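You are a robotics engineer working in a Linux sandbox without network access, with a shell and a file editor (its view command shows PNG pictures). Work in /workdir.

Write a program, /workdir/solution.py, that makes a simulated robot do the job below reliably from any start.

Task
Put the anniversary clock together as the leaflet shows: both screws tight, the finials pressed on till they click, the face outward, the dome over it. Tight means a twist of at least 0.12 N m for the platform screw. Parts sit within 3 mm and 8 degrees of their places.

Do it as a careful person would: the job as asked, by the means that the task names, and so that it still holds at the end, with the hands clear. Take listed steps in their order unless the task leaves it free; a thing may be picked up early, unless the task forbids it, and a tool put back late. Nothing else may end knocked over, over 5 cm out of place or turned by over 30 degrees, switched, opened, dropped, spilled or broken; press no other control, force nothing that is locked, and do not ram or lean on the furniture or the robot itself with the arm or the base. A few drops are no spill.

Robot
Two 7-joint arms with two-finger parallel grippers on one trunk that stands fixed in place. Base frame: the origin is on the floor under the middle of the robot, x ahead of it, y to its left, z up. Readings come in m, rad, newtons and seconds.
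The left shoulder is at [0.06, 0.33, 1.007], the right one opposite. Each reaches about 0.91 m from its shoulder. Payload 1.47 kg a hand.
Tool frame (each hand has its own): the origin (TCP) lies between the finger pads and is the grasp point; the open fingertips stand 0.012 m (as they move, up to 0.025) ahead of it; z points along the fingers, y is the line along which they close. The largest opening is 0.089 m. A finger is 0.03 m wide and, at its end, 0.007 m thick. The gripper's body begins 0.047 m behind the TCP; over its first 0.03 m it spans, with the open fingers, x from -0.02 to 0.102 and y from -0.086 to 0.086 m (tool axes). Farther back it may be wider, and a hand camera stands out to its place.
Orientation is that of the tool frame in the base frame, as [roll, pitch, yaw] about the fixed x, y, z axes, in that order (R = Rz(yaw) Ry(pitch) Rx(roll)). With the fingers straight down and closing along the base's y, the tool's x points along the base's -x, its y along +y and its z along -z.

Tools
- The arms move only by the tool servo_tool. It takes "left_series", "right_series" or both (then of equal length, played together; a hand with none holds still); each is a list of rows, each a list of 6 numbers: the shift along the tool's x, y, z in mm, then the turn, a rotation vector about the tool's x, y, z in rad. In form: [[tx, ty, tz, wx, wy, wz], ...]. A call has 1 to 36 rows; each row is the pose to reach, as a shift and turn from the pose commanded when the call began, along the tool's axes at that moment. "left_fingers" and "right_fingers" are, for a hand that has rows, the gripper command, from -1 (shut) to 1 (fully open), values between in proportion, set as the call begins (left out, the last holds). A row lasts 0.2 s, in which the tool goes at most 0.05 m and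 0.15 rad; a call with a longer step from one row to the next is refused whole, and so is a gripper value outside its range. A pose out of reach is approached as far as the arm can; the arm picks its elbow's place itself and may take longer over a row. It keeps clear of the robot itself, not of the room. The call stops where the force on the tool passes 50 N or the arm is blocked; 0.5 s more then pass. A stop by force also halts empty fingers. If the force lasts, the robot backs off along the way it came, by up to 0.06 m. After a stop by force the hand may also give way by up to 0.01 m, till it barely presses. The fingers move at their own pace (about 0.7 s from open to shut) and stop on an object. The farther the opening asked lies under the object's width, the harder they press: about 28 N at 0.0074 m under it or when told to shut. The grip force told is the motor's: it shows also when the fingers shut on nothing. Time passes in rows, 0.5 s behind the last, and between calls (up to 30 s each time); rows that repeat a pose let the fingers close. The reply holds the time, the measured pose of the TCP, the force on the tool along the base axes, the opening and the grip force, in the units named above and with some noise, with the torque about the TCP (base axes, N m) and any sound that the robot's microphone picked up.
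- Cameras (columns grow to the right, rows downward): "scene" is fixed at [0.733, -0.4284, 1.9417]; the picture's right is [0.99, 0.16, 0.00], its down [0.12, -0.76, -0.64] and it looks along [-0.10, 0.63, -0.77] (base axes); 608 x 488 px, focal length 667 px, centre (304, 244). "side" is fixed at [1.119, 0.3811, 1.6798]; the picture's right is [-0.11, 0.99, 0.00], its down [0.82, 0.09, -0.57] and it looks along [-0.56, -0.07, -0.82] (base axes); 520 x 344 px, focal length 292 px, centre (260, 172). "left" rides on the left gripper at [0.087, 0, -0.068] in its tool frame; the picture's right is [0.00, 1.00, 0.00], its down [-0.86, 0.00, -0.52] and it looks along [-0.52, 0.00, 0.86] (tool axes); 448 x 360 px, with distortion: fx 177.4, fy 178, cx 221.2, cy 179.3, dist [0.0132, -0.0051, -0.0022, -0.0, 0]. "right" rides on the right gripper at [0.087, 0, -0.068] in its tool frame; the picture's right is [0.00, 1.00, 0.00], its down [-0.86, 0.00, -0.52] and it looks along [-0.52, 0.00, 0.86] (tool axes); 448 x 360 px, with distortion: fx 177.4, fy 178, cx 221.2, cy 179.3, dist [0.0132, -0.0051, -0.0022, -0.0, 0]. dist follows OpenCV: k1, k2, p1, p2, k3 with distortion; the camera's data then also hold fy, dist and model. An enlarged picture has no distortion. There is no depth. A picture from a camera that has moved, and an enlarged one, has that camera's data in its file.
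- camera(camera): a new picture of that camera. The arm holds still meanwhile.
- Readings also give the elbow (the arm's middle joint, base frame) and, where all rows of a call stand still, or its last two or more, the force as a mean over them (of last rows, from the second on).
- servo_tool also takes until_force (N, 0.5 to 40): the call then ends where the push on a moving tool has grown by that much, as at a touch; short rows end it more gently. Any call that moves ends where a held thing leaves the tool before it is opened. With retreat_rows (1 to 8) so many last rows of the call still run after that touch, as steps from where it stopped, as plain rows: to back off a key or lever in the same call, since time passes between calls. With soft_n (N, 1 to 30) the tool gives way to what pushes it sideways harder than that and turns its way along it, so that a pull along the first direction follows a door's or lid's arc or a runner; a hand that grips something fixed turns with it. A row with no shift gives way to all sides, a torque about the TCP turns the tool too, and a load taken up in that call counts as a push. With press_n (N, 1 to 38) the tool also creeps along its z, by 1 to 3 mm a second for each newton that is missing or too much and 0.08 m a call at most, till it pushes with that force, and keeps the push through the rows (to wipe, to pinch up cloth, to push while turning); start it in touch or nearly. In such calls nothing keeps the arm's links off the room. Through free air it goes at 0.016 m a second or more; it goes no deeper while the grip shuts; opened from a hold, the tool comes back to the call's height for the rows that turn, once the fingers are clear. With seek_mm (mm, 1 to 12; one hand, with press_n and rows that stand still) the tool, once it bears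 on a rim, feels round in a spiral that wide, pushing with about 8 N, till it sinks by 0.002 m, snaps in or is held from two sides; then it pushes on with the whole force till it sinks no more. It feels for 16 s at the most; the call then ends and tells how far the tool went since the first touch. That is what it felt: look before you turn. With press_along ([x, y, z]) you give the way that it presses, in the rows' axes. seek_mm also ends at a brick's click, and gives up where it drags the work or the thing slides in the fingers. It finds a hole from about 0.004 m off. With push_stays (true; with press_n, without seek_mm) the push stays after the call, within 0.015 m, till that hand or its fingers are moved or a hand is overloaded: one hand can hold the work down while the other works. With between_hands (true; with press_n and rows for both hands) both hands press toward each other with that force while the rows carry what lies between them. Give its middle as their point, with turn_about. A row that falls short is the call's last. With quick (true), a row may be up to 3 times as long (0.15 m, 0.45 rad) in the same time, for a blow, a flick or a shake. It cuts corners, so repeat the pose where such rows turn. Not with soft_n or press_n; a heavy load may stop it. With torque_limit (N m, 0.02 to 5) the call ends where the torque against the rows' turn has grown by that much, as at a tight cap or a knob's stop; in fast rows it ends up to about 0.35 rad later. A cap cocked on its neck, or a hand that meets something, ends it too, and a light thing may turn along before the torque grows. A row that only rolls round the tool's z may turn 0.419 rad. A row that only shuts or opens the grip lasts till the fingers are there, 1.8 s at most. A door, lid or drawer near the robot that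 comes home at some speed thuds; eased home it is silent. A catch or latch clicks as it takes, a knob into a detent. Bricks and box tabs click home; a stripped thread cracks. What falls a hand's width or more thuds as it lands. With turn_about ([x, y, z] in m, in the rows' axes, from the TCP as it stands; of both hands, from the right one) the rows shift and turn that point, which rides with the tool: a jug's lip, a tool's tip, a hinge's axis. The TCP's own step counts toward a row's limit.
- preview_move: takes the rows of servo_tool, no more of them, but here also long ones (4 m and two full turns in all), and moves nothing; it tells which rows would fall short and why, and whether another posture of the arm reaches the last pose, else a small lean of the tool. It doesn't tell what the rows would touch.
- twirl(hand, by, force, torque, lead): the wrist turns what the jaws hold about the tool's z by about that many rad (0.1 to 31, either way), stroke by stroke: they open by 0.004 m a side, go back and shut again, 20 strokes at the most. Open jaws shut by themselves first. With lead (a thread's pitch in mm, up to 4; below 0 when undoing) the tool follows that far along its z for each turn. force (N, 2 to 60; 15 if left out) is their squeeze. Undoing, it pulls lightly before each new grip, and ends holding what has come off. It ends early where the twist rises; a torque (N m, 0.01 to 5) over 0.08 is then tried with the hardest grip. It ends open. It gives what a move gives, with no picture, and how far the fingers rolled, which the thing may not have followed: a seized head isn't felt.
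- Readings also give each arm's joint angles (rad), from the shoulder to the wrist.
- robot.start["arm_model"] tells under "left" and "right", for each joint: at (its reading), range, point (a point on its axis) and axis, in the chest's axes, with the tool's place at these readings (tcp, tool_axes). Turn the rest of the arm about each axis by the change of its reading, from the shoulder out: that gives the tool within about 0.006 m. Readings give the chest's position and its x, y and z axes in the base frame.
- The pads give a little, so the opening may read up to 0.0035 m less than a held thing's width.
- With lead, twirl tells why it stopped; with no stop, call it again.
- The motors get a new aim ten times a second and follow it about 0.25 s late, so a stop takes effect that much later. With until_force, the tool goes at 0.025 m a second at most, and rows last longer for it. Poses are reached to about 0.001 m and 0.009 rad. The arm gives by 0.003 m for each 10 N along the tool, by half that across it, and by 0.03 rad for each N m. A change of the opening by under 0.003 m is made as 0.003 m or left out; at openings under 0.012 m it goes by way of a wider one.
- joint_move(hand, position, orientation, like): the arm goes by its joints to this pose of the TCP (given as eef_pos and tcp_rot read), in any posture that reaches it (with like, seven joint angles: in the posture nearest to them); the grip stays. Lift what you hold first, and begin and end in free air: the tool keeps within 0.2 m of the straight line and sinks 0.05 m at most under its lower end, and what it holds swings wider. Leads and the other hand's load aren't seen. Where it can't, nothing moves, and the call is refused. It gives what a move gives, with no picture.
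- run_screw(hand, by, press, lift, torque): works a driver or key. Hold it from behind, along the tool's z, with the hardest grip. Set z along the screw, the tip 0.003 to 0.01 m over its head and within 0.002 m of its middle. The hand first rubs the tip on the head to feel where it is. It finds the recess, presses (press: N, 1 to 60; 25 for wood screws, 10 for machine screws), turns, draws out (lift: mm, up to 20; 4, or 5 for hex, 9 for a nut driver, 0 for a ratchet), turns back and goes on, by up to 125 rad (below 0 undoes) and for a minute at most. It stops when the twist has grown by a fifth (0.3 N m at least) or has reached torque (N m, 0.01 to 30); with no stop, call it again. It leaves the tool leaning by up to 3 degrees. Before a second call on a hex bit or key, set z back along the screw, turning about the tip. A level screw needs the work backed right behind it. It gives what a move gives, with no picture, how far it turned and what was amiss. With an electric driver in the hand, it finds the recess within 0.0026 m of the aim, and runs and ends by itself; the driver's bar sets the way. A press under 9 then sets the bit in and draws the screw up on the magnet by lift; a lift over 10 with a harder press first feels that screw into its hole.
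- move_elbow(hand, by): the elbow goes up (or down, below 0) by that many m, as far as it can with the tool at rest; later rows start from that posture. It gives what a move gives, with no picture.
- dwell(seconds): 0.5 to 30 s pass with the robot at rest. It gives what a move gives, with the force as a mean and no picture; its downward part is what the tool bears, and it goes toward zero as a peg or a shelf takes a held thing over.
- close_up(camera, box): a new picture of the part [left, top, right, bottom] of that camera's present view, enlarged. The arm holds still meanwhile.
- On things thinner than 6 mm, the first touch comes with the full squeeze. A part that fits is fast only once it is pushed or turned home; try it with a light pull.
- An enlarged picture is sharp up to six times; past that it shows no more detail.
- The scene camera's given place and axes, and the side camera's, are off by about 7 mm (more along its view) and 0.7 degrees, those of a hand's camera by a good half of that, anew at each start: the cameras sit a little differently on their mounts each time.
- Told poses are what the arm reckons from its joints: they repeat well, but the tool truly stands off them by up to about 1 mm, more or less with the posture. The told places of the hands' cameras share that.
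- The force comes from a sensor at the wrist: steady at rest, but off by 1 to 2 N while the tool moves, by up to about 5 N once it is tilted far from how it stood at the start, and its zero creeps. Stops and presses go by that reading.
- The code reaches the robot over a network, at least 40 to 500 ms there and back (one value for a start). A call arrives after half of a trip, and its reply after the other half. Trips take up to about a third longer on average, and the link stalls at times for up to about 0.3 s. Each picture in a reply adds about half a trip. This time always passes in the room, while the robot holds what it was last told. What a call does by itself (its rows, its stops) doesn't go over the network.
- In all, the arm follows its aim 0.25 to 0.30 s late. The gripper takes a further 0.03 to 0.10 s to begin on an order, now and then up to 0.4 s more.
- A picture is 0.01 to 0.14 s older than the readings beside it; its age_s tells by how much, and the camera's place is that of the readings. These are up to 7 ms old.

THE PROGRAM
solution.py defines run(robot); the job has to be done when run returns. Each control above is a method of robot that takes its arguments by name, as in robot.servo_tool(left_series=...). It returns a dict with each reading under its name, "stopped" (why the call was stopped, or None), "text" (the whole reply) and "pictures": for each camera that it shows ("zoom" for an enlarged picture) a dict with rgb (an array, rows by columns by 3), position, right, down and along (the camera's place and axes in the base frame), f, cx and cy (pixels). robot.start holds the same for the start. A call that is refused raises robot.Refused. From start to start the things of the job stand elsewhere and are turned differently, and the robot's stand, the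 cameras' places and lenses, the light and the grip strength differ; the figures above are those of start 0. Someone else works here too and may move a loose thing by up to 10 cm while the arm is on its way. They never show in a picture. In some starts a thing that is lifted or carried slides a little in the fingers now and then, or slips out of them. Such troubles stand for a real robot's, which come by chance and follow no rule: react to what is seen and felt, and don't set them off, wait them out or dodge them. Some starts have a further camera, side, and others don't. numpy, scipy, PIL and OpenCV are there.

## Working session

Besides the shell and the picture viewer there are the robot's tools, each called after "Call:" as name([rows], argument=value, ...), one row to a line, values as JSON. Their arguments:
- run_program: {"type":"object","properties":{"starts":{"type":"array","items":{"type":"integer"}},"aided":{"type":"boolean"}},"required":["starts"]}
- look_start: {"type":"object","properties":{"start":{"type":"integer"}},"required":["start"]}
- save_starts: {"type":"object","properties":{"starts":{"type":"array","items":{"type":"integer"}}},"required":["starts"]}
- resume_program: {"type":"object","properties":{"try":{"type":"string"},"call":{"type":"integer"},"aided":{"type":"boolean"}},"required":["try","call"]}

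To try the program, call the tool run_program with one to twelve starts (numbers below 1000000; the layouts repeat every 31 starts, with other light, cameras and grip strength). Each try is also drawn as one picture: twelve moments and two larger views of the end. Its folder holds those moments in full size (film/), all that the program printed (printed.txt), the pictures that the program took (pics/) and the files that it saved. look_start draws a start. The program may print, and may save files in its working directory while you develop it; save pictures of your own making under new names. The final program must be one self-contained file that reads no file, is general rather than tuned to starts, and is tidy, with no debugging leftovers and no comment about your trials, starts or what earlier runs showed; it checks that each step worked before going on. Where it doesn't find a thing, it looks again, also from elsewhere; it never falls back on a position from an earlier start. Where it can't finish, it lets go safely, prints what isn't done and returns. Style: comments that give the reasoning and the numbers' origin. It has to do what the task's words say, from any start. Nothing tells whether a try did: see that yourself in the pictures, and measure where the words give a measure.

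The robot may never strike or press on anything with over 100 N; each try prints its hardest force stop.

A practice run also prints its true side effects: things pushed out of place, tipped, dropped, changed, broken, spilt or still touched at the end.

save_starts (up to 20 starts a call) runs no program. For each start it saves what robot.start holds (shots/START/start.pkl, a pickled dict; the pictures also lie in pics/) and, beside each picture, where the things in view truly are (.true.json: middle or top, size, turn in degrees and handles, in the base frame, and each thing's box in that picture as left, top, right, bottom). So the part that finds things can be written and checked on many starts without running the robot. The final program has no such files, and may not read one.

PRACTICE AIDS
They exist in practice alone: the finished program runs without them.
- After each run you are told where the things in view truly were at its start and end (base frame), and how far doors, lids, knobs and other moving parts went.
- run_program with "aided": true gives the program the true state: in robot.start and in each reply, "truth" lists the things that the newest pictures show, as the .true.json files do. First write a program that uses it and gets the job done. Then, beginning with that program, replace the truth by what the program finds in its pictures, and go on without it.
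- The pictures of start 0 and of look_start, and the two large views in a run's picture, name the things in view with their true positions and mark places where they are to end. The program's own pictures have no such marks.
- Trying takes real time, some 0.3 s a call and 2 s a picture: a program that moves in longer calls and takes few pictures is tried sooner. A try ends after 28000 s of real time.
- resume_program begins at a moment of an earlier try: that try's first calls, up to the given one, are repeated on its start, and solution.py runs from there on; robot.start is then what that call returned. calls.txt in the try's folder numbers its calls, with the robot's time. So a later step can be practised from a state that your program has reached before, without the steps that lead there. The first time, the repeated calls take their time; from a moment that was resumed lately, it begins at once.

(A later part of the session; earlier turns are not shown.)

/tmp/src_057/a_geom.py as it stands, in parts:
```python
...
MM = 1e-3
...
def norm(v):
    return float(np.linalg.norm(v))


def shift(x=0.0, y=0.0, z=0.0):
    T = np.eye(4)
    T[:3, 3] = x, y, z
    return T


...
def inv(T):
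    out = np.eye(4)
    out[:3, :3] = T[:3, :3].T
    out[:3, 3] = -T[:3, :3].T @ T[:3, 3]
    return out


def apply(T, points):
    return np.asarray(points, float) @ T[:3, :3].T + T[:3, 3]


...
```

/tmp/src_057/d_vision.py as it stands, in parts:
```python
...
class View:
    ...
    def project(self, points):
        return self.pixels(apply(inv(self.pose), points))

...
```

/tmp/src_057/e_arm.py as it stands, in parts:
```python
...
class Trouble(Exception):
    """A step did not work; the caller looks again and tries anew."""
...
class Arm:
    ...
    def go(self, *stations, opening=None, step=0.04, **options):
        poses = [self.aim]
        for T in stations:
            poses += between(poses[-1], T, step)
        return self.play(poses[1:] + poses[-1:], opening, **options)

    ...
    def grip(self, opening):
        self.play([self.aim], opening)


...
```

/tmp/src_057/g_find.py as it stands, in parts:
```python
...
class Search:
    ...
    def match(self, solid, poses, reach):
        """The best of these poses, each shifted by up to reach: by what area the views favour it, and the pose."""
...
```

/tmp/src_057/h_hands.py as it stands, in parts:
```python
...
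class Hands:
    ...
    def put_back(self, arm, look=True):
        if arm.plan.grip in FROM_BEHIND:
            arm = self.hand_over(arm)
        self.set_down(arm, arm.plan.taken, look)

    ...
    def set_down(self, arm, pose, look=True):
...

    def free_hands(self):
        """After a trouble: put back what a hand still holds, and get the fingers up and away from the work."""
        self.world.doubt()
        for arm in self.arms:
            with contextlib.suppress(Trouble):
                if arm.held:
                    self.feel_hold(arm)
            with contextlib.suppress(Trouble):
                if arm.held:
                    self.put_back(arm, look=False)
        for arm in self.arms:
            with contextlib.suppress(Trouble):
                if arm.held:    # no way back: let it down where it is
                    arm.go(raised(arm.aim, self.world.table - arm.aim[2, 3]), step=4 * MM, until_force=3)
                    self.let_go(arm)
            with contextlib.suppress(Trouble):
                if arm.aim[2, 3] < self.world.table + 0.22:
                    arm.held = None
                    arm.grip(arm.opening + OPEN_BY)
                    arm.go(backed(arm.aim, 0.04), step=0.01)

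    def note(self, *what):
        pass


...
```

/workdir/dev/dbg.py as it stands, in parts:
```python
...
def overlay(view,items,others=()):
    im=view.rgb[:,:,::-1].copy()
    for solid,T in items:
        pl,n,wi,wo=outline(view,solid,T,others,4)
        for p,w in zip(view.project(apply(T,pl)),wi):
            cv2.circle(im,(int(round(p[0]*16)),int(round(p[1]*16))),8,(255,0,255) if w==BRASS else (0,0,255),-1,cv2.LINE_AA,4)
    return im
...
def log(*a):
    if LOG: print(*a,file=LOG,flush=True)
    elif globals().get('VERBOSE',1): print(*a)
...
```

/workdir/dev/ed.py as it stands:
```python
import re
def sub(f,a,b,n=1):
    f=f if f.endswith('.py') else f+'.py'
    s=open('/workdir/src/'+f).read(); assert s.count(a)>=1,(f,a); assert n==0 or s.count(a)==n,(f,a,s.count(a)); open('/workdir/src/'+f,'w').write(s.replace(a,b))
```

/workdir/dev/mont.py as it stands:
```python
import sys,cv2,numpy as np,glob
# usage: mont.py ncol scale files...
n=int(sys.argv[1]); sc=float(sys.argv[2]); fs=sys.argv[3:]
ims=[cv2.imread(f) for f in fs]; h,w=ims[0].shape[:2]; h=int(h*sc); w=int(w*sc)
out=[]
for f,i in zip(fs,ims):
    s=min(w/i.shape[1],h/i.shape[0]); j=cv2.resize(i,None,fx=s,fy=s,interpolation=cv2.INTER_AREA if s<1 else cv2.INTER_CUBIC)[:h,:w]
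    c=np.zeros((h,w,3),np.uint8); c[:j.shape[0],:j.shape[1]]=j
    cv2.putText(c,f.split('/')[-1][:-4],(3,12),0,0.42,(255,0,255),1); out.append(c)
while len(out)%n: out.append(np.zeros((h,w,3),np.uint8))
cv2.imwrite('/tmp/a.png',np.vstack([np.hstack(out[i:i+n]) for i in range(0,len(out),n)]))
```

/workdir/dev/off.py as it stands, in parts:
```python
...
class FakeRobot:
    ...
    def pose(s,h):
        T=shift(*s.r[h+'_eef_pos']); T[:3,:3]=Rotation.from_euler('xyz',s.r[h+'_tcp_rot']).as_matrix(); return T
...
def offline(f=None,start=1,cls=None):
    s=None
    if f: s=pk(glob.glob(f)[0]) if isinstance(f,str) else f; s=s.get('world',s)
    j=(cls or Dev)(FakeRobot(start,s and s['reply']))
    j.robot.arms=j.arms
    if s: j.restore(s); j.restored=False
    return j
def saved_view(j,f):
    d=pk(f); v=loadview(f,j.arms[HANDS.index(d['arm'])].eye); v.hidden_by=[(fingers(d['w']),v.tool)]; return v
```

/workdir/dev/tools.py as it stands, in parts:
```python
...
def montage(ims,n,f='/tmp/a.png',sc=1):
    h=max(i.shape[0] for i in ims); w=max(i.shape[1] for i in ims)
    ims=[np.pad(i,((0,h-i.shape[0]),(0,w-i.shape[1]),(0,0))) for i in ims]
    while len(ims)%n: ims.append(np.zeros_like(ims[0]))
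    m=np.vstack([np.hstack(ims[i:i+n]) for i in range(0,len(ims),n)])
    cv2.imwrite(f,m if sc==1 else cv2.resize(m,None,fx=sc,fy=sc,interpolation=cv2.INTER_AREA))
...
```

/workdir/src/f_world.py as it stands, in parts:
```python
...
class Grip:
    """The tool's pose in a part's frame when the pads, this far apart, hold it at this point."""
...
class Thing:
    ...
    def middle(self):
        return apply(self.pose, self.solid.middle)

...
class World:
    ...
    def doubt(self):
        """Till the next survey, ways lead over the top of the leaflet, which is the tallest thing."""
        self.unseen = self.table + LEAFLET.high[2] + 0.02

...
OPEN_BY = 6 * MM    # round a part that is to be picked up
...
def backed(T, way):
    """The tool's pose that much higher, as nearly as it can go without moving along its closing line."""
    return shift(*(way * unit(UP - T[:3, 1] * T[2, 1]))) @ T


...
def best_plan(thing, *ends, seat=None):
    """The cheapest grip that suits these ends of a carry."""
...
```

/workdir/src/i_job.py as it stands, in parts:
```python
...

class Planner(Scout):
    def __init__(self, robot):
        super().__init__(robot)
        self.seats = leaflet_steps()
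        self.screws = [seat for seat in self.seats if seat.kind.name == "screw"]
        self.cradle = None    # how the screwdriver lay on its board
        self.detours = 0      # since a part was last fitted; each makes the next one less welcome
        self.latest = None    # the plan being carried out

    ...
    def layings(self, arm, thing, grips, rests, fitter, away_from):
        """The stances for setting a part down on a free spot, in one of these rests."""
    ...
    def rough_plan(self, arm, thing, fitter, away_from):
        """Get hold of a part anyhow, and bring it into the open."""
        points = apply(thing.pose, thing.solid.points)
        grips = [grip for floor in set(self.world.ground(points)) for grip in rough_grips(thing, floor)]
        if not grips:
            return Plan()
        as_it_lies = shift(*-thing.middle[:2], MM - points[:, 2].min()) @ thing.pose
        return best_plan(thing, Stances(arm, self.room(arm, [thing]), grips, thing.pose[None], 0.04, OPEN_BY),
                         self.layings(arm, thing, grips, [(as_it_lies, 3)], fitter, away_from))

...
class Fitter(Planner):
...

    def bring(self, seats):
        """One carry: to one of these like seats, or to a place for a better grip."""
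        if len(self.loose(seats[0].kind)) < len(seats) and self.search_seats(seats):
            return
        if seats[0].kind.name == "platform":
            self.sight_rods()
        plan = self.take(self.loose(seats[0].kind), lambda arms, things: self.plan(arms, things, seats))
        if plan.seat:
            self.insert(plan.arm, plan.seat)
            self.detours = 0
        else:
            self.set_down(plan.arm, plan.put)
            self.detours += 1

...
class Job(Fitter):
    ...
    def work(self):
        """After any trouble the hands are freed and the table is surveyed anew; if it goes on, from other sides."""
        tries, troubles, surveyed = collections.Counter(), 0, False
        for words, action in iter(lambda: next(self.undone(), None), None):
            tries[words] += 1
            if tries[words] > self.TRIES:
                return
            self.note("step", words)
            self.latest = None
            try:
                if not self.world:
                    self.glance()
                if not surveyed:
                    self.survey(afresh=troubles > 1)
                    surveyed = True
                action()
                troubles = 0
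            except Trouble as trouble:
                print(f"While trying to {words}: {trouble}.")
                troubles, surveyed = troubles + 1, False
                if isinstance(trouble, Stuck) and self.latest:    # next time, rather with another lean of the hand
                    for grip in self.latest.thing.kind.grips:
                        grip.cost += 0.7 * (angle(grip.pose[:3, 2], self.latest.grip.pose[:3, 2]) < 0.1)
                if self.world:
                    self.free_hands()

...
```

```bash
cd /workdir; python - <<'E'
exec(open('/workdir/dev/ed.py').read())
s=open('src/h_hands.py').read()
a=s.index('    def free_hands(self):'); b=s.index('    def note(self, *what):')
open('src/h_hands.py','w').write(s[:a]+s[b:])
sub('i_job','''    def bring(self, seats):
''','''    def lay_aside(self, arm):
        """Set a held part down on any free spot: in one of its rests if the arm can, else just as it hangs."""
        (thing, held), grip = arm.held, arm.plan.grip
        thing.pose = arm.pose @ held
        rests = [(rest, k) for k, rest in enumerate(thing.kind.rests)] + [(grounded(thing), 6)]
        plan = best_plan(thing, self.layings(arm, thing, [Grip(inv(held), grip.point, grip.width, 0)], rests, arm, ()))
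        if plan.arm:
            self.set_down(arm, plan.put, look=False)

    def free_hands(self):
        """After a trouble: put down what a hand still holds, and get the fingers up and away from the work."""
        self.world.doubt()
        for remedy in (self.feel_hold, lambda arm: self.put_back(arm, look=False), self.lay_aside, self.lay_aside):
            for arm in self.arms:
                with contextlib.suppress(Trouble):
                    if arm.held:
                        remedy(arm)
        for arm in self.arms:
            with contextlib.suppress(Trouble):
                if not arm.held and arm.aim[2, 3] < self.world.table + 0.22:
                    arm.grip(arm.opening + OPEN_BY)
                    arm.go(backed(arm.aim, 0.04), step=0.01)

    def bring(self, seats):
''')
sub('i_job','''        as_it_lies = shift(*-thing.middle[:2], MM - points[:, 2].min()) @ thing.pose
''','')
sub('i_job','[(as_it_lies, 3)]','[(grounded(thing), 3)]')
sub('i_job','''class Planner(Scout):''','''def grounded(thing):
    """A part's present attitude as a rest: with its middle over the origin, and just clear of height zero."""
    return shift(*-thing.middle[:2], MM - apply(thing.pose, thing.solid.points)[:, 2].min()) @ thing.pose


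class Planner(Scout):''')
sub('i_job','''                if not surveyed:
''','''                if any(arm.held for arm in self.arms):
                    raise Trouble("a hand is not free")
                if not surveyed:
''')
E
grep -v " jm \|^      \|line up" runs/057_start2/log.txt | sed 's/  */ /g' | cut -c1-170; grep -A18 survey runs/057_start2/log.txt | grep pendulum
```

```text
#0 t=0 step fit the pendulum (1 to go)
#108 t=49 survey table 0.7398 
#123 t=87 base turn bit [605. 124.9 800.4] tilt 0.0 0.8224 [-0.46 -0.33 0.01 -1.83 3.6 -2.97]
#140 t=106 bases [ 0.42 -0.05 -0.2 ] 3 [array([ 0.33, 2.94, -2.71, -1.31, 0.5 , 5.28]), array([-0.8 , 0.24, 10.41, 4.78, -1.01, -2.1 ])]
#140 t=106 plan pendulum left 0.017 left 0.5281 direct [ -11.65 0. 61.41 1620.22 2424.83 213.31]
#151 t=119 examine pendulum [798.2 242.4 772.1] tilt 1.0 0.8665
#151 t=119 plan pendulum left 0.017 left 0.522 direct [ -11.65 0. 61.41 1620.22 2424.83 213.31]
#154 t=122 last look pendulum [798.2 242.4 772.1] tilt 0.9 0.8186 0.7737
#157 t=128 grip pendulum 0.0129 0.0127 [0.13 0.2 0.03 5.87 2.54 2.75]
TROUBLE the pendulum slipped out of the left hand ['work', 'bring', 'insert', 'travel', 'cross_over', 'swing_to', 'use']
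#162 t=135 step fit the pendulum (1 to go)
#233 t=166 survey table 0.7399 
#247 t=198 base turn bit [605.1 124.8 800.3] tilt 0.0 0.7829 [-0.06 -0.05 -0.09 0.16 -0.02 -4.45]
#247 t=198 plan pendulum left 0.017 left 10.9604 staged [ 3.65 27.84 3.53 1012.67 887.33 -1459.17]
#256 t=209 examine pendulum [765.4 297.9 761.3] tilt 110.5 0.8384
#256 t=209 plan pendulum left 0.017 left 10.9777 staged [ 3.56 27.96 3.66 1013.09 894.05 -1458.1 ]
#256 t=209 plan pendulum left 0.017 left 10.8374 staged [ 6.17 28.16 4.88 1165.93 712.94 -1297. ]
#256 t=209 without face 0 10.9777 10.8374
#256 t=209 plan pendulum left 0.017 left 10.9777 staged [ 3.56 27.96 3.66 1013.09 894.05 -1458.1 ]
#256 t=209 without platform 0 10.9777 10.9777
#256 t=209 plan pendulum left 0.017 left 10.9777 staged [ 3.56 27.96 3.66 1013.09 894.05 -1458.1 ]
#256 t=209 without pillar 0 10.9777 10.9777
#256 t=209 plan pendulum left 0.017 left 10.8374 staged [ 6.17 28.16 4.88 1165.93 712.94 -1297. ]
#256 t=209 without face 3 10.9777 10.8374
#256 t=209 plan pendulum left 0.017 left 10.8374 staged [ 6.17 28.16 4.88 1165.93 712.94 -1297. ]
#256 t=209 without platform 3 10.9777 10.8374
#256 t=209 plan pendulum left 0.017 left 10.8374 staged [ 6.17 28.16 4.88 1165.93 712.94 -1297. ]
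#256 t=209 without pillar 3 10.9777 10.8374
#260 t=226 last look pendulum [765.4 298. 761.3] tilt 110.5 0.7387 0.7075
#263 t=231 grip pendulum 0.061 0.0535 [ 0.41 -0.16 -1.59 1.53 4.78 -2.1 ]
#269 t=242 set down True [-0.29 -0.42 0.99]
#271 t=244 step fit the pendulum (1 to go)
#271 t=244 plan pendulum left 0.017 left 9.7039 staged [ 29.06 -0.58 6.93 -1733.9 102.45 2500.89]
#280 t=252 examine pendulum [630.7 6.3 753.4] tilt 110.6 0.8172
#280 t=252 plan pendulum left 0.017 left 9.7238 staged [ 28.71 2.09 6.77 1695.37 164.29 -2450.4 ]
#280 t=252 plan pendulum left 0.017 left 9.7238 staged [ 28.71 2.09 6.77 1695.37 164.29 -2450.4 ]
#280 t=252 without screwdriver 0 9.7238 9.7238
#280 t=252 plan pendulum left 0.017 left 9.7238 staged [ 28.71 2.09 6.77 1695.37 164.29 -2450.4 ]
#280 t=252 without dome 0 9.7238 9.7238
#280 t=252 plan pendulum left 0.017 left 9.7238 staged [ 28.71 2.09 6.77 1695.37 164.29 -2450.4 ]
#280 t=252 without screw 0 9.7238 9.7238
#280 t=252 plan pendulum left 0.017 left 9.7238 staged [ 28.71 2.09 6.77 1695.37 164.29 -2450.4 ]
#280 t=252 without screwdriver 3 9.7238 9.7238
#280 t=252 plan pendulum left 0.017 left 9.7238 staged [ 28.71 2.09 6.77 1695.37 164.29 -2450.4 ]
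#280 t=252 without dome 3 9.7238 9.7238
#280 t=252 plan pendulum left 0.017 left 9.7238 staged [ 28.71 2.09 6.77 1695.37 164.29 -2450.4 ]
#280 t=252 without screw 3 9.7238 9.7238
#284 t=266 last look pendulum [630.7 6.5 753.6] tilt 110.7 0.7796 0.8189
#287 t=272 grip pendulum 0.041 0.0408 [ 0.78 0.17 -0.39 -2.86 4.05 -3.55]
#292 t=280 set down True [ 0.49 0.2 -0.7 ]
#294 t=282 step fit the pendulum (1 to go)
#294 t=282 plan pendulum left 0.017 left 9.705 staged [ 28.68 2.17 6.72 1691.8 161.54 -2448.61]
#302 t=289 examine pendulum [632.5 3.7 753.4] tilt 110.6 0.7255
#302 t=289 plan pendulum left 0.017 left 9.7047 staged [ 28.72 2.1 6.81 1696.93 163.1 -2448.78]
#302 t=289 plan pendulum left 0.017 left 9.7047 staged [ 28.72 2.1 6.81 1696.93 163.1 -2448.78]
#302 t=289 without screwdriver 0 9.7047 9.7047
#302 t=289 plan pendulum left 0.017 left 9.7047 staged [ 28.72 2.1 6.81 1696.93 163.1 -2448.78]
#302 t=289 without dome 0 9.7047 9.7047
#302 t=289 plan pendulum left 0.017 left 9.7047 staged [ 28.72 2.1 6.81 1696.93 163.1 -2448.78]
#302 t=289 without screw 0 9.7047 9.7047
#302 t=289 plan pendulum left 0.017 left 9.7047 staged [ 28.72 2.1 6.81 1696.93 163.1 -2448.78]
#302 t=289 without screwdriver 3 9.7047 9.7047
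#302 t=289 plan pendulum left 0.017 left 9.7047 staged [ 28.72 2.1 6.81 1696.93 163.1 -2448.78]
#302 t=289 without dome 3 9.7047 9.7047
#302 t=289 plan pendulum left 0.017 left 9.7047 staged [ 28.72 2.1 6.81 1696.93 163.1 -2448.78]
#302 t=289 without screw 3 9.7047 9.7047
#306 t=302 last look pendulum [632.4 4. 753.8] tilt 110.6 0.7438 0.8717
#309 t=307 grip pendulum 0.041 0.0408 [ 0.23 0.63 -0.99 1.04 1.43 0.46]
#314 t=315 set down True [ 0.19 -0.66 -0.79]
#316 t=317 step fit the pendulum (1 to go)
#316 t=317 plan pendulum left 0.017 left 9.7237 staged [ 28.71 2.1 6.8 1696.28 164.23 -2449.21]
#324 t=324 examine pendulum [631.9 4.6 753.6] tilt 110.8 0.7746
#324 t=324 plan pendulum left 0.017 left 9.6973 staged [ 29.1 -0.06 6.8 -1741.26 74.53 2522.6 ]
#324 t=324 plan pendulum left 0.017 left 9.6973 staged [ 29.1 -0.06 6.8 -1741.26 74.53 2522.6 ]
#324 t=324 without screwdriver 0 9.6973 9.6973
#324 t=324 plan pendulum left 0.017 left 9.6973 staged [ 29.1 -0.06 6.8 -1741.26 74.53 2522.6 ]
#324 t=324 without dome 0 9.6973 9.6973
#324 t=324 plan pendulum left 0.017 left 9.6973 staged [ 29.1 -0.06 6.8 -1741.26 74.53 2522.6 ]
#324 t=324 without screw 0 9.6973 9.6973
#324 t=324 plan pendulum left 0.017 left 9.6973 staged [ 29.1 -0.06 6.8 -1741.26 74.53 2522.6 ]
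#324 t=324 without screwdriver 3 9.6973 9.6973
#324 t=324 plan pendulum left 0.017 left 9.6973 staged [ 29.1 -0.06 6.8 -1741.26 74.53 2522.6 ]
#324 t=324 without dome 3 9.6973 9.6973
#324 t=324 plan pendulum left 0.017 left 9.6973 staged [ 29.1 -0.06 6.8 -1741.26 74.53 2522.6 ]
#324 t=324 without screw 3 9.6973 9.6973
#329 t=339 last look pendulum [632. 4.7 753.7] tilt 110.7 0.7955 0.7895
#332 t=344 grip pendulum 0.04 0.0395 [-0.27 0.16 0.13 -6.12 0.88 0.75]
#337 t=352 set down True [ 0.77 -0.31 -0.75]
#339 t=354 step fit the pendulum (1 to go)
#339 t=354 plan pendulum left 0.017 left 9.6729 staged [ 29.09 -0.03 6.78 -1740.53 76.46 2524.38]
#347 t=361 examine pendulum [633.4 3. 753.4] tilt 110.6 0.7675
#347 t=361 plan pendulum left 0.017 left 9.6729 staged [ 29.14 0.06 6.9 -1747.86 77.36 2524.21]
#347 t=361 plan pendulum left 0.017 left 9.6729 staged [ 29.14 0.06 6.9 -1747.86 77.36 2524.21]
#347 t=361 without screwdriver 0 9.6729 9.6729
#347 t=361 plan pendulum left 0.017 left 9.6729 staged [ 29.14 0.06 6.9 -1747.86 77.36 2524.21]
#347 t=361 without dome 0 9.6729 9.6729
#347 t=361 plan pendulum left 0.017 left 9.6729 staged [ 29.14 0.06 6.9 -1747.86 77.36 2524.21]
#347 t=361 without screw 0 9.6729 9.6729
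#347 t=361 plan pendulum left 0.017 left 9.6729 staged [ 29.14 0.06 6.9 -1747.86 77.36 2524.21]
#347 t=361 without screwdriver 3 9.6729 9.6729
#347 t=361 plan pendulum left 0.017 left 9.6729 staged [ 29.14 0.06 6.9 -1747.86 77.36 2524.21]
#347 t=361 without dome 3 9.6729 9.6729
#347 t=361 plan pendulum left 0.017 left 9.6729 staged [ 29.14 0.06 6.9 -1747.86 77.36 2524.21]
#347 t=361 without screw 3 9.6729 9.6729
#351 t=375 last look pendulum [633.2 3.1 753.6] tilt 110.6 0.7709 0.8577
#354 t=380 grip pendulum 0.04 0.04 [-0.16 0.31 0.12 2.2 0.18 -4.58]
#359 t=388 set down True [ 0.03 -0.04 -0.88]
#361 t=391 step fit the pendulum (1 to go)
#361 t=391 plan pendulum left 0.017 left 9.6975 staged [ 29.14 -0.02 6.9 -1746.31 79.73 2521.53]
#369 t=398 examine pendulum [632.3 3.2 753.1] tilt 110.8 0.8
#369 t=398 plan pendulum left 0.017 left 9.7006 staged [ 29.05 -0.4 6.81 -1733.17 92. 2510.3 ]
#369 t=398 plan pendulum left 0.017 left 9.7006 staged [ 29.05 -0.4 6.81 -1733.17 92. 2510.3 ]
#369 t=398 without screwdriver 0 9.7006 9.7006
#369 t=398 plan pendulum left 0.017 left 9.7006 staged [ 29.05 -0.4 6.81 -1733.17 92. 2510.3 ]
#369 t=398 without dome 0 9.7006 9.7006
#369 t=398 plan pendulum left 0.017 left 9.7006 staged [ 29.05 -0.4 6.81 -1733.17 92. 2510.3 ]
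#369 t=398 without screw 0 9.7006 9.7006
#369 t=398 plan pendulum left 0.017 left 9.7006 staged [ 29.05 -0.4 6.81 -1733.17 92. 2510.3 ]
#369 t=398 without screwdriver 3 9.7006 9.7006
#369 t=398 plan pendulum left 0.017 left 9.7006 staged [ 29.05 -0.4 6.81 -1733.17 92. 2510.3 ]
#369 t=398 without dome 3 9.7006 9.7006
#369 t=398 plan pendulum left 0.017 left 9.7006 staged [ 29.05 -0.4 6.81 -1733.17 92. 2510.3 ]
#369 t=398 without screw 3 9.7006 9.7006
#374 t=412 last look pendulum [632.3 3.6 753.5] tilt 110.7 0.7111 0.8233
#377 t=418 grip pendulum 0.04 0.04 [ 0.1 -0.04 0.18 -2.94 4.58 -6.71]
#382 t=426 set down True [ 0.14 -0.3 -1.09]
#384 t=429 step fit the pendulum (1 to go)
#384 t=429 plan pendulum left 0.017 left 9.6712 staged [ 29.04 -0.32 6.75 -1732.29 91.49 2515.32]
#392 t=436 examine pendulum [632.7 3.1 753.5] tilt 110.6 0.7549
#392 t=436 plan pendulum left 0.017 left 9.6713 staged [ 29.09 -0.29 6.9 -1739.69 92.86 2512.15]
#392 t=436 plan pendulum left 0.017 left 9.6713 staged [ 29.09 -0.29 6.9 -1739.69 92.86 2512.15]
#392 t=436 without screwdriver 0 9.6713 9.6713
#392 t=436 plan pendulum left 0.017 left 9.6713 staged [ 29.09 -0.29 6.9 -1739.69 92.86 2512.15]
#392 t=436 without dome 0 9.6713 9.6713
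#392 t=436 plan pendulum left 0.017 left 9.6713 staged [ 29.09 -0.29 6.9 -1739.69 92.86 2512.15]
#392 t=436 without screw 0 9.6713 9.6713
#392 t=436 plan pendulum left 0.017 left 9.6713 staged [ 29.09 -0.29 6.9 -1739.69 92.86 2512.15]
#392 t=436 without screwdriver 3 9.6713 9.6713
#392 t=436 plan pendulum left 0.017 left 9.6713 staged [ 29.09 -0.29 6.9 -1739.69 92.86 2512.15]
#392 t=436 without dome 3 9.6713 9.6713
#392 t=436 plan pendulum left 0.017 left 9.6713 staged [ 29.09 -0.29 6.9 -1739.69 92.86 2512.15]
#392 t=436 without screw 3 9.6713 9.6713
#396 t=448 last look pendulum [632.7 3.4 753.9] tilt 110.5 0.6957 0.8415
#399 t=453 grip pendulum 0.04 0.04 [-0.27 -0.2 -0.35 0.43 -3.45 -1.37]
#404 t=476 set down True [ 0.19 -0.44 -0.56]
#406 t=479 step fit the pendulum (1 to go)
#406 t=479 plan pendulum left 0.017 left 9.701 staged [ 29.05 -0.37 6.79 -1733.18 93.92 2512.24]
#414 t=486 examine pendulum [631.9 3.1 753.4] tilt 110.8 0.79
#414 t=486 plan pendulum left 0.017 left 9.7028 staged [ 29.01 -0.61 6.79 -1727.46 100.92 2503.79]
#414 t=486 plan pendulum left 0.017 left 9.7028 staged [ 29.01 -0.61 6.79 -1727.46 100.92 2503.79]
#414 t=486 without screwdriver 0 9.7028 9.7028
#414 t=486 plan pendulum left 0.017 left 9.7028 staged [ 29.01 -0.61 6.79 -1727.46 100.92 2503.79]
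#414 t=486 without dome 0 9.7028 9.7028
#414 t=486 plan pendulum left 0.017 left 9.7028 staged [ 29.01 -0.61 6.79 -1727.46 100.92 2503.79]
#414 t=486 without screw 0 9.7028 9.7028
#414 t=486 plan pendulum left 0.017 left 9.7028 staged [ 29.01 -0.61 6.79 -1727.46 100.92 2503.79]
#414 t=486 without screwdriver 3 9.7028 9.7028
#414 t=486 plan pendulum left 0.017 left 9.7028 staged [ 29.01 -0.61 6.79 -1727.46 100.92 2503.79]
#414 t=486 without dome 3 9.7028 9.7028
#414 t=486 plan pendulum left 0.017 left 9.7028 staged [ 29.01 -0.61 6.79 -1727.46 100.92 2503.79]
#414 t=486 without screw 3 9.7028 9.7028
#419 t=500 last look pendulum [631.9 3.4 753.7] tilt 110.7 0.739 0.8358
#422 t=506 grip pendulum 0.04 0.04 [-0.24 0.21 0.1 -0.76 1.01 0.2 ]
 #423 servo_tool heard None stopped stopped in row 5 (left hand): the held thing left the tool; the commanded pose is now the measured one
TROUBLE the pendulum slipped out of the left hand ['work', 'bring', 'take', 'pick', 'move', 'go', 'play', 'use']
      pendulum [798. 243. 771.] t1 
      pendulum [765. 298. 761.] t111 
```

```bash
cd /workdir; cat > dev/lg3.sh <<'E'
#!/bin/bash
# lg3.sh RUN from to [skip]
awk -v a=$2 -v b=$3 '{ if (match($0,/^ *#[0-9]+/)) {s=substr($0,RSTART,RLENGTH); gsub(/[ #]/,"",s); n=s+0} if (n>=a && n<=b) print }' /workdir/runs/$1/log.txt | grep -v " jm \|^      \|base turn\|step fit\|without\|line up\|twirl {${4:+\|$4}" | sed 's/  */ /g; s/\[.work., //; s/ t=[0-9]*//' | awk '/ plan /{p=$0; next} {if(p!=""){print p; p=""} print}' | cut -c1-${W:-120}
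E
chmod +x dev/lg3.sh; n=$(grep -B3 -m1 TROUBLE runs/057_start1/log.txt | grep -o "^#[0-9]*" | head -1 | tr -d '#'); dev/lg3.sh 057_start1 $n 9999 "last look\|survey"; echo; dev/lg3.sh 057_start12 520 9999 "last look\|survey\|pins"; ls runs/057_start1/*lastlook_pillar*.jpg runs/057_start12/*lastlook_platform*.jpg
```

```text
#341 grip pillar 0.0152 0.0147 [ 0.06 0.08 -0.42 -3.28 2.08 3.69]
TROUBLE the pillar slipped out of the left hand 'bring', 'insert', 'travel', 'cross_over', 'swing_to', 'use']
#436 plan pillar left 0.1629 left 5.1776 staged [ 38. 0. 19.96 -0. -1570.8 -0. ]
#445 examine pillar [550.2 212.2 747.1] tilt 90.2 0.8694
#445 plan pillar left 0.1629 left 5.1779 staged [ 38. 0. 19.96 -0. -1570.8 -0. ]
#452 grip pillar 0.0138 0.015 [ 0.23 0.29 0.01 1.6 -2.02 -1.77]
#457 in hand pillar [662.3 441. 770.6] tilt 89.5 0.5778 [ 0.12 0.04 -0.13 -0. -2.13 -0.85]
#459 set down True [-0.19 -0.26 3.56]
#461 plan pillar left 0.1629 left 2.0712 direct [ 18.87 0. 46.85 -0. -2356.19 -0. ]
#468 examine pillar [662.8 440.2 755.4] tilt 90.1 0.9231
#468 plan pillar left 0.1629 left 5.0948 staged [ 38. 0. 19.96 -0. -1570.8 -0. ]
TROUBLE the fingers met something on their way to the pillar 'bring', 'take', 'pick', 'grasp']
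#568 plan pillar left 0.1629 left 2.544 direct [ 18.87 0. 46.85 -0. -2356.19 -0. ]
#576 examine pillar [663.7 437.8 755.5] tilt 90.0 0.8835
#576 plan pillar left 0.1629 left 5.3869 staged [ -38. 0. 19.96 0. 1570.8 0. ]
TROUBLE the fingers met something on their way to the pillar 'bring', 'take', 'pick', 'grasp']
#670 plan pillar left 0.1629 left 5.4822 staged [ 0. 32.9 15.04 1209.2 1209.2 -1209.2 ]
#679 examine pillar [664.2 435.7 755.2] tilt 89.9 0.9313
#679 plan pillar left 0.1629 left 5.4637 staged [ 0. 32.9 15.04 1209.2 1209.2 -1209.2 ]
#686 grip pillar 0.0658 0.0661 [ 0.39 0.35 -0.77 0.42 -0. 2.35]
TROUBLE the pillar slipped out of the left hand 'bring', 'set_down', 'travel', 'cross_over', 'swing_to', 'use']
#778 plan pillar left 0.1629 left 5.3461 staged [ 0. 32.9 15.04 1209.2 1209.2 -1209.2 ]
#785 examine pillar [679.6 442.7 755. ] tilt 90.0 0.7689
#785 plan pillar left 0.1629 left 5.3278 staged [ 0. 32.9 15.04 1209.2 1209.2 -1209.2 ]
TROUBLE the fingers met something on their way to the pillar 'bring', 'take', 'pick', 'grasp']

#617 host base [655.8 72.3 787.8] tilt 0.0 0.9406 [-0.05 -0.21 -0.05 -0.2 -0.07 -0.02]
#619 mark bit [668.8 32.5 835.5] tilt 0.0 0.7941 [-0.14 0.01 -0. ]
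#621 mark bit [642.4 112.2 835.5] tilt 0.0 0.9111 [-0.12 -0.02 -0. ]
#621 plan platform left 0.0693 left 11.3489 staged [ -9. -8.14 14.04 -560.49 -386.75 534.52]
#629 examine platform [789.3 354.8 754.1] tilt 147.8 0.7452
#629 plan platform left 0.0693 left 10.4408 staged [ 8.6 -0.34 19.65 -569.4 -271.32 11.35]
#637 grip platform 0.052 0.0263 [ 1.5 -0.62 -2.46 2.04 5.52 6.24]
#643 set down True [-0.21 0.25 11.1 ]
#649 host base [655.7 72.4 787.8] tilt 0.1 0.9314 [ 0.07 -0.1 0. -0.08 -0.01 -0.01]
#651 mark bit [668.8 32.6 835.5] tilt 0.1 0.7794 [-0.11 0.01 -0. ]
#653 mark bit [642.3 112.4 835.5] tilt 0.1 0.9545 [-0.15 0.16 0. ]
#653 plan platform left 0.0695 left 9.7869 staged [ 0.33 -1.05 13.45 -560.7 -30.72 86.5 ]
#663 examine platform [655.6 458.3 766.1] tilt 162.9 0.113
#668 examine platform [657.1 458.2 764.9] tilt 164.9 0.0722
TROUBLE the platform is not where it was 'bring', 'take', 'examine']
#774 host base [655.8 72.2 787.7] tilt 0.1 0.951 [-0.32 -0.15 -0.1 -0.14 -0.03 -0.01]
#776 mark bit [668.9 32.4 835.4] tilt 0.1 0.8088 [-0.09 0.07 -0. ]
#778 mark bit [642.4 112.1 835.4] tilt 0.1 0.9333 [-0.1 0.02 0. ]
#778 plan platform left 0.0698 left 9.6331 staged [ 0.03 -1. 16.04 -490.76 -2.45 8.97]
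#787 examine platform [652.9 451.3 753. ] tilt 150.1 0.8333
#787 plan platform left 0.0698 left 9.5657 staged [ 0.02 -1.05 15.64 -521.37 -0.91 6.39]
TROUBLE the fingers met something on their way to the platform 'bring', 'take', 'pick', 'grasp']
#898 host base [655.9 72.2 787.8] tilt 0.1 0.9314 [-0.14 -0.15 0.01 -0.15 -0.02 -0.01]
#900 mark bit [669. 32.4 835.4] tilt 0.1 0.7941 [-0.13 0.08 -0. ]
#902 mark bit [642.4 112.2 835.4] tilt 0.1 0.8889 [-0.21 0.16 0. ]
#902 plan platform left 0.0701 left 9.6333 staged [ 0.05 -0.96 15.32 -472.01 -7.05 5.62]
#911 examine platform [654.6 453.2 752.9] tilt 150.0 0.8179
#911 plan platform left 0.0701 left 9.5683 staged [ 0.03 -1.06 15.66 -523.83 -1.63 13.24]
TROUBLE the fingers met something on their way to the platform 'bring', 'take', 'pick', 'grasp']
runs/057_start1/n0304_lastlook_pillar0.jpg
runs/057_start1/n0338_lastlook_pillar0.jpg
runs/057_start1/n0449_lastlook_pillar0.jpg
runs/057_start1/n0472_lastlook_pillar0.jpg
runs/057_start1/n0580_lastlook_pillar0.jpg
runs/057_start1/n0683_lastlook_pillar0.jpg
runs/057_start1/n0789_lastlook_pillar0.jpg
runs/057_start12/n0499_lastlook_platform0.jpg
runs/057_start12/n0634_lastlook_platform0.jpg
runs/057_start12/n0791_lastlook_platform0.jpg
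runs/057_start12/n0915_lastlook_platform0.jpg
```

```bash
cd /workdir/runs; python ../dev/mont.py 4 0.75 057_start1/n0468_examine*0.jpg 057_start1/n0468_examine*1.jpg 057_start1/n0472_lastlook*.jpg 057_start1/n0785_examine*1.jpg 057_start12/n0629_examine*0.jpg 057_start12/n0663_examine*0.jpg 057_start12/n0787_examine*0.jpg 057_start12/n0791_last*.jpg; grep -n "BOARD" -A7 ../src/c_models.py | sed -n 1,40p; grep -n "^PENDULUM\|^PLATE\|^PLATFORM =\|^PILLAR =" -A4 ../src/c_models.py | cut -d- -f2- | head -24
```

```text
8:BOARD_THICK = 8 * MM
9-
10-DISC = Solid([turned([(70.8, 0), (70.8, 6), (66.8, 10)], sides=96), turned([(66.8, 8), (66.8, LEDGE)], sides=64),
11-              turned([(58.7, LEDGE), (58.7, 23), (56.2, PLINTH)], sides=64), block(15, 15, (PLINTH, 32.5))])
12-RODS = Solid([piece for s in SIDES for piece in (
13-    turned([(4, PLINTH), (4, ROD_TOP)], STEEL, (s * ROD, 0)), mouth((s * ROD, 0), ROD_TOP, 2.65))])
14-BASE = Solid(DISC.pieces + RODS.pieces, spacing=3 * MM)
15-
--
94:LEFT_BOARD = board([
95-    *[turned([(1.8, 0), (1.8, 8)], WOOD, (x, -90), 8) for x in (-90, -40, 10, 60)],
96-    *[block((x - 4, x + 4), (55, 95), (0, 9.5), WOOD) for x in (-75, -15)],
97-    block((68.5, 101.5), 16.5, (0, 7), WOOD), block((55, 95), (80, 90), (0, 9), WOOD)])
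98-
99:RIGHT_BOARD = board([
100-    *[turned([(1.8, 0), (1.8, 6)], WOOD, (100, y), 8) for y in (40, 95)],
101-    *[turned([(8, 0), (8, 12.4)], WOOD, (x, -100)) for x in (60, 105)],
102-    *[block((-104, -14), (y - 2.5, y + 2.5), (0, 7), WOOD) for y in (-70, -110)]])
103-
104-# An A3 sheet that leans back on its easel; the origin is the middle of its lower edge.
105-LEAFLET = Solid(
106-    [Piece([(x, y, z) for x in (-210, 210) for y, z in ((0, 0), (1, 0), (149, 257), (150, 257))], DIAL),
18:PENDULUM = Solid([
    block(4.9, 4.9, (0, 7.3)), *[block(27.2, 2.75, (7.3, ARM_TOP), yaw=s * np.pi / 4) for s in SIDES],
    turned([(2.95, ARM_TOP), (2.95, 34)]), turned([(2.95, 34), (6.45, 37), (6.45, 52.8), (1.5, 58)]),
    turned([(1.5, 58), (1.5, 62.5)]),
    *[pin((x * ARM_PIN, y * ARM_PIN), ARM_TOP, 23, 1.9) for x in SIDES for y in SIDES]])
-
27:PILLAR = Solid([
    turned([(6.9, 6), (6.9, PILLAR_HEIGHT - 6)]), turned([(7.9, 0), (7.9, 4), (6.4, 6.5)]),
    turned([(7.9, PILLAR_HEIGHT), (7.9, PILLAR_HEIGHT - 4), (6.4, PILLAR_HEIGHT - 6.5)]),
    mouth((0, 0), 0, 4.6), mouth((0, 0), PILLAR_HEIGHT, 4.6)])

32:PLATE = Solid([block(52, 14, (0, PLATFORM_THICK)),
               *[turned([(4.6, -0.04), (4.6, PLATFORM_THICK + 0.04)], HEAD, (s * ROD, 0), 16) for s in SIDES]])
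34:PLATE_PINS = Solid([pin((s * 12, 0), PLATFORM_THICK, 12.5) for s in SIDES])
35:PLATFORM = Solid(PLATE.pieces + PLATE_PINS.pieces)

SCREW = Solid([
    turned([(1.9, 0), (2.35, 0.6), (2.35, SHANK)], HEAD), turned([(6.15, SHANK), (6.15, 5.1)], STEEL),
    turned([(4.5, 5.1), (4.5, 7.2), (3.75, 8.4)], HEAD), mouth((0, 0), 8.4, 2.85)], spacing=1.5 * MM)
```

View /tmp/a.png

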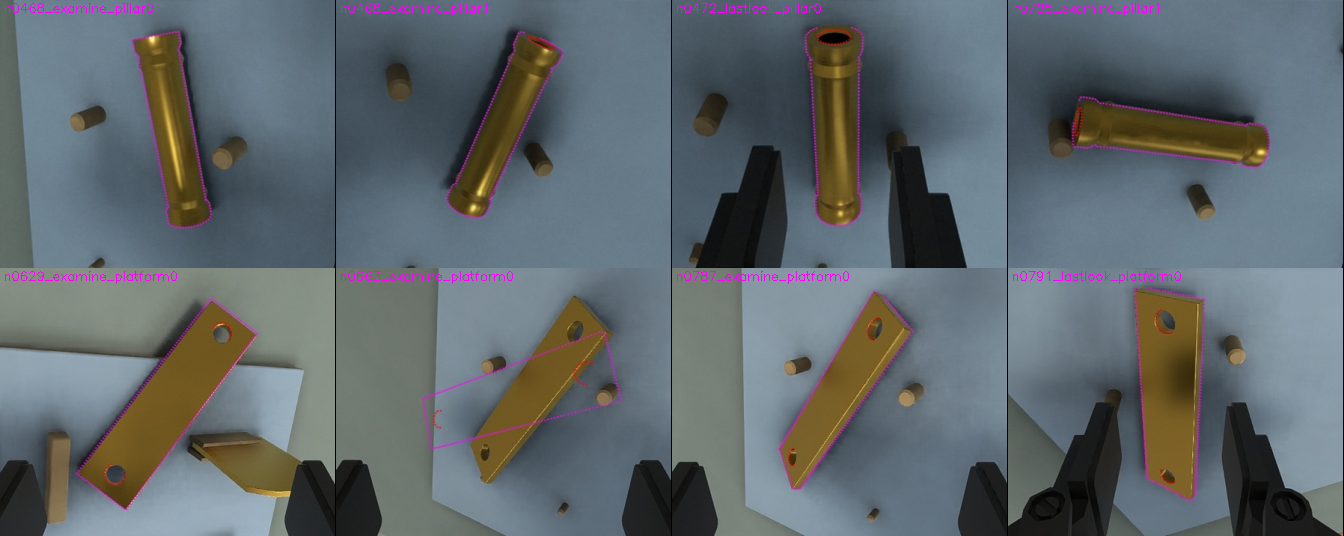

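```bash
cd /workdir; export OMP_NUM_THREADS=1; ls runs/057_start10/*pan0.pkl; cat > /tmp/t.py <<'E'
import warnings; warnings.simplefilter('ignore')
exec(open('/workdir/dev/off.py').read()); VERBOSE=0
f=sorted(glob.glob('runs/057_start10/*pan0.pkl'))[-1]; j=offline(f,10)
vs=[saved_view(j,g) for g in sorted(glob.glob(f[:-5]+'*.pkl'))]
ims=[]
for b in j.world.boards:
    for v in sorted(vs,key=lambda v:norm(v.pose[:3,3]-b.middle))[:2]:
        u=v.project(apply(b.pose,b.solid.points)); lo=np.maximum(u.min(0),0).astype(int); hi=u.max(0).astype(int)
        im=overlay(v,[b.placed],2)[2*lo[1]:2*hi[1],2*lo[0]:2*hi[0]]; ims.append(cv2.resize(im,None,fx=560/max(im.shape),fy=560/max(im.shape),interpolation=cv2.INTER_AREA))
montage(ims,2)
for s in (0,1,2,5,10,17):
    j=offline(sorted(glob.glob('runs/057_start%d/s*.pkl'%s))[0],s)
    print([(apply(inv(j.world.boards[0].pose),p.pose[:3,3])*1000).round(1) for p in j.world.parts if p.kind.name in('pillar','face')])
E
python /tmp/t.py; sed -n 86,93p src/c_models.py
```

```text
runs/057_start10/n0104_pan0.pkl
runs/057_start10/n0280_pan0.pkl
runs/057_start10/n1231_pan0.pkl
[array([-30.1, -19.8,   0.3]), array([-90. , -19.9,   0.4]), array([75.2, 87.1,  0.1])]
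[array([-29.7, -20.1,  -0.4]), array([-89.7, -19.8,  -0.5]), array([78.2, 87.3, -0.2])]
[array([-90.2, -20.4,  -0.5]), array([-30.4, -20.1,   0.4]), array([75.5, 84.7,  0. ])]
[array([-89.9, -20. ,   0.2]), array([-30.1, -20. ,   0.5]), array([72.8, 87.8,  0.2])]
[array([-30.5, -20.2,  -0.5]), array([-90.1, -20. ,  -0.1]), array([73.1, 87.6, -0.5])]
[array([-30.1, -20.1,  -0.1]), array([-90. , -19.9,  -0.5]), array([70.3, 87.9, -0.4])]
    """A blue board, with its origin in the middle of its top; x runs to the right as the robot sees it."""
    solid = Solid([block(135, 130, (-8, -0.1), OTHER), block(135, 130, (-0.1, 0), BLUE), *fixtures])
    # Its flat top counts as ground; only the rim and the fixtures are obstacles.
    top = skin(solid.pieces[1], 2 * MM)
    solid.cloud = np.vstack([top[(np.abs(top[:, :2]) > [0.133, 0.128]).any(1)], Solid(fixtures).cloud])
    return solid
```

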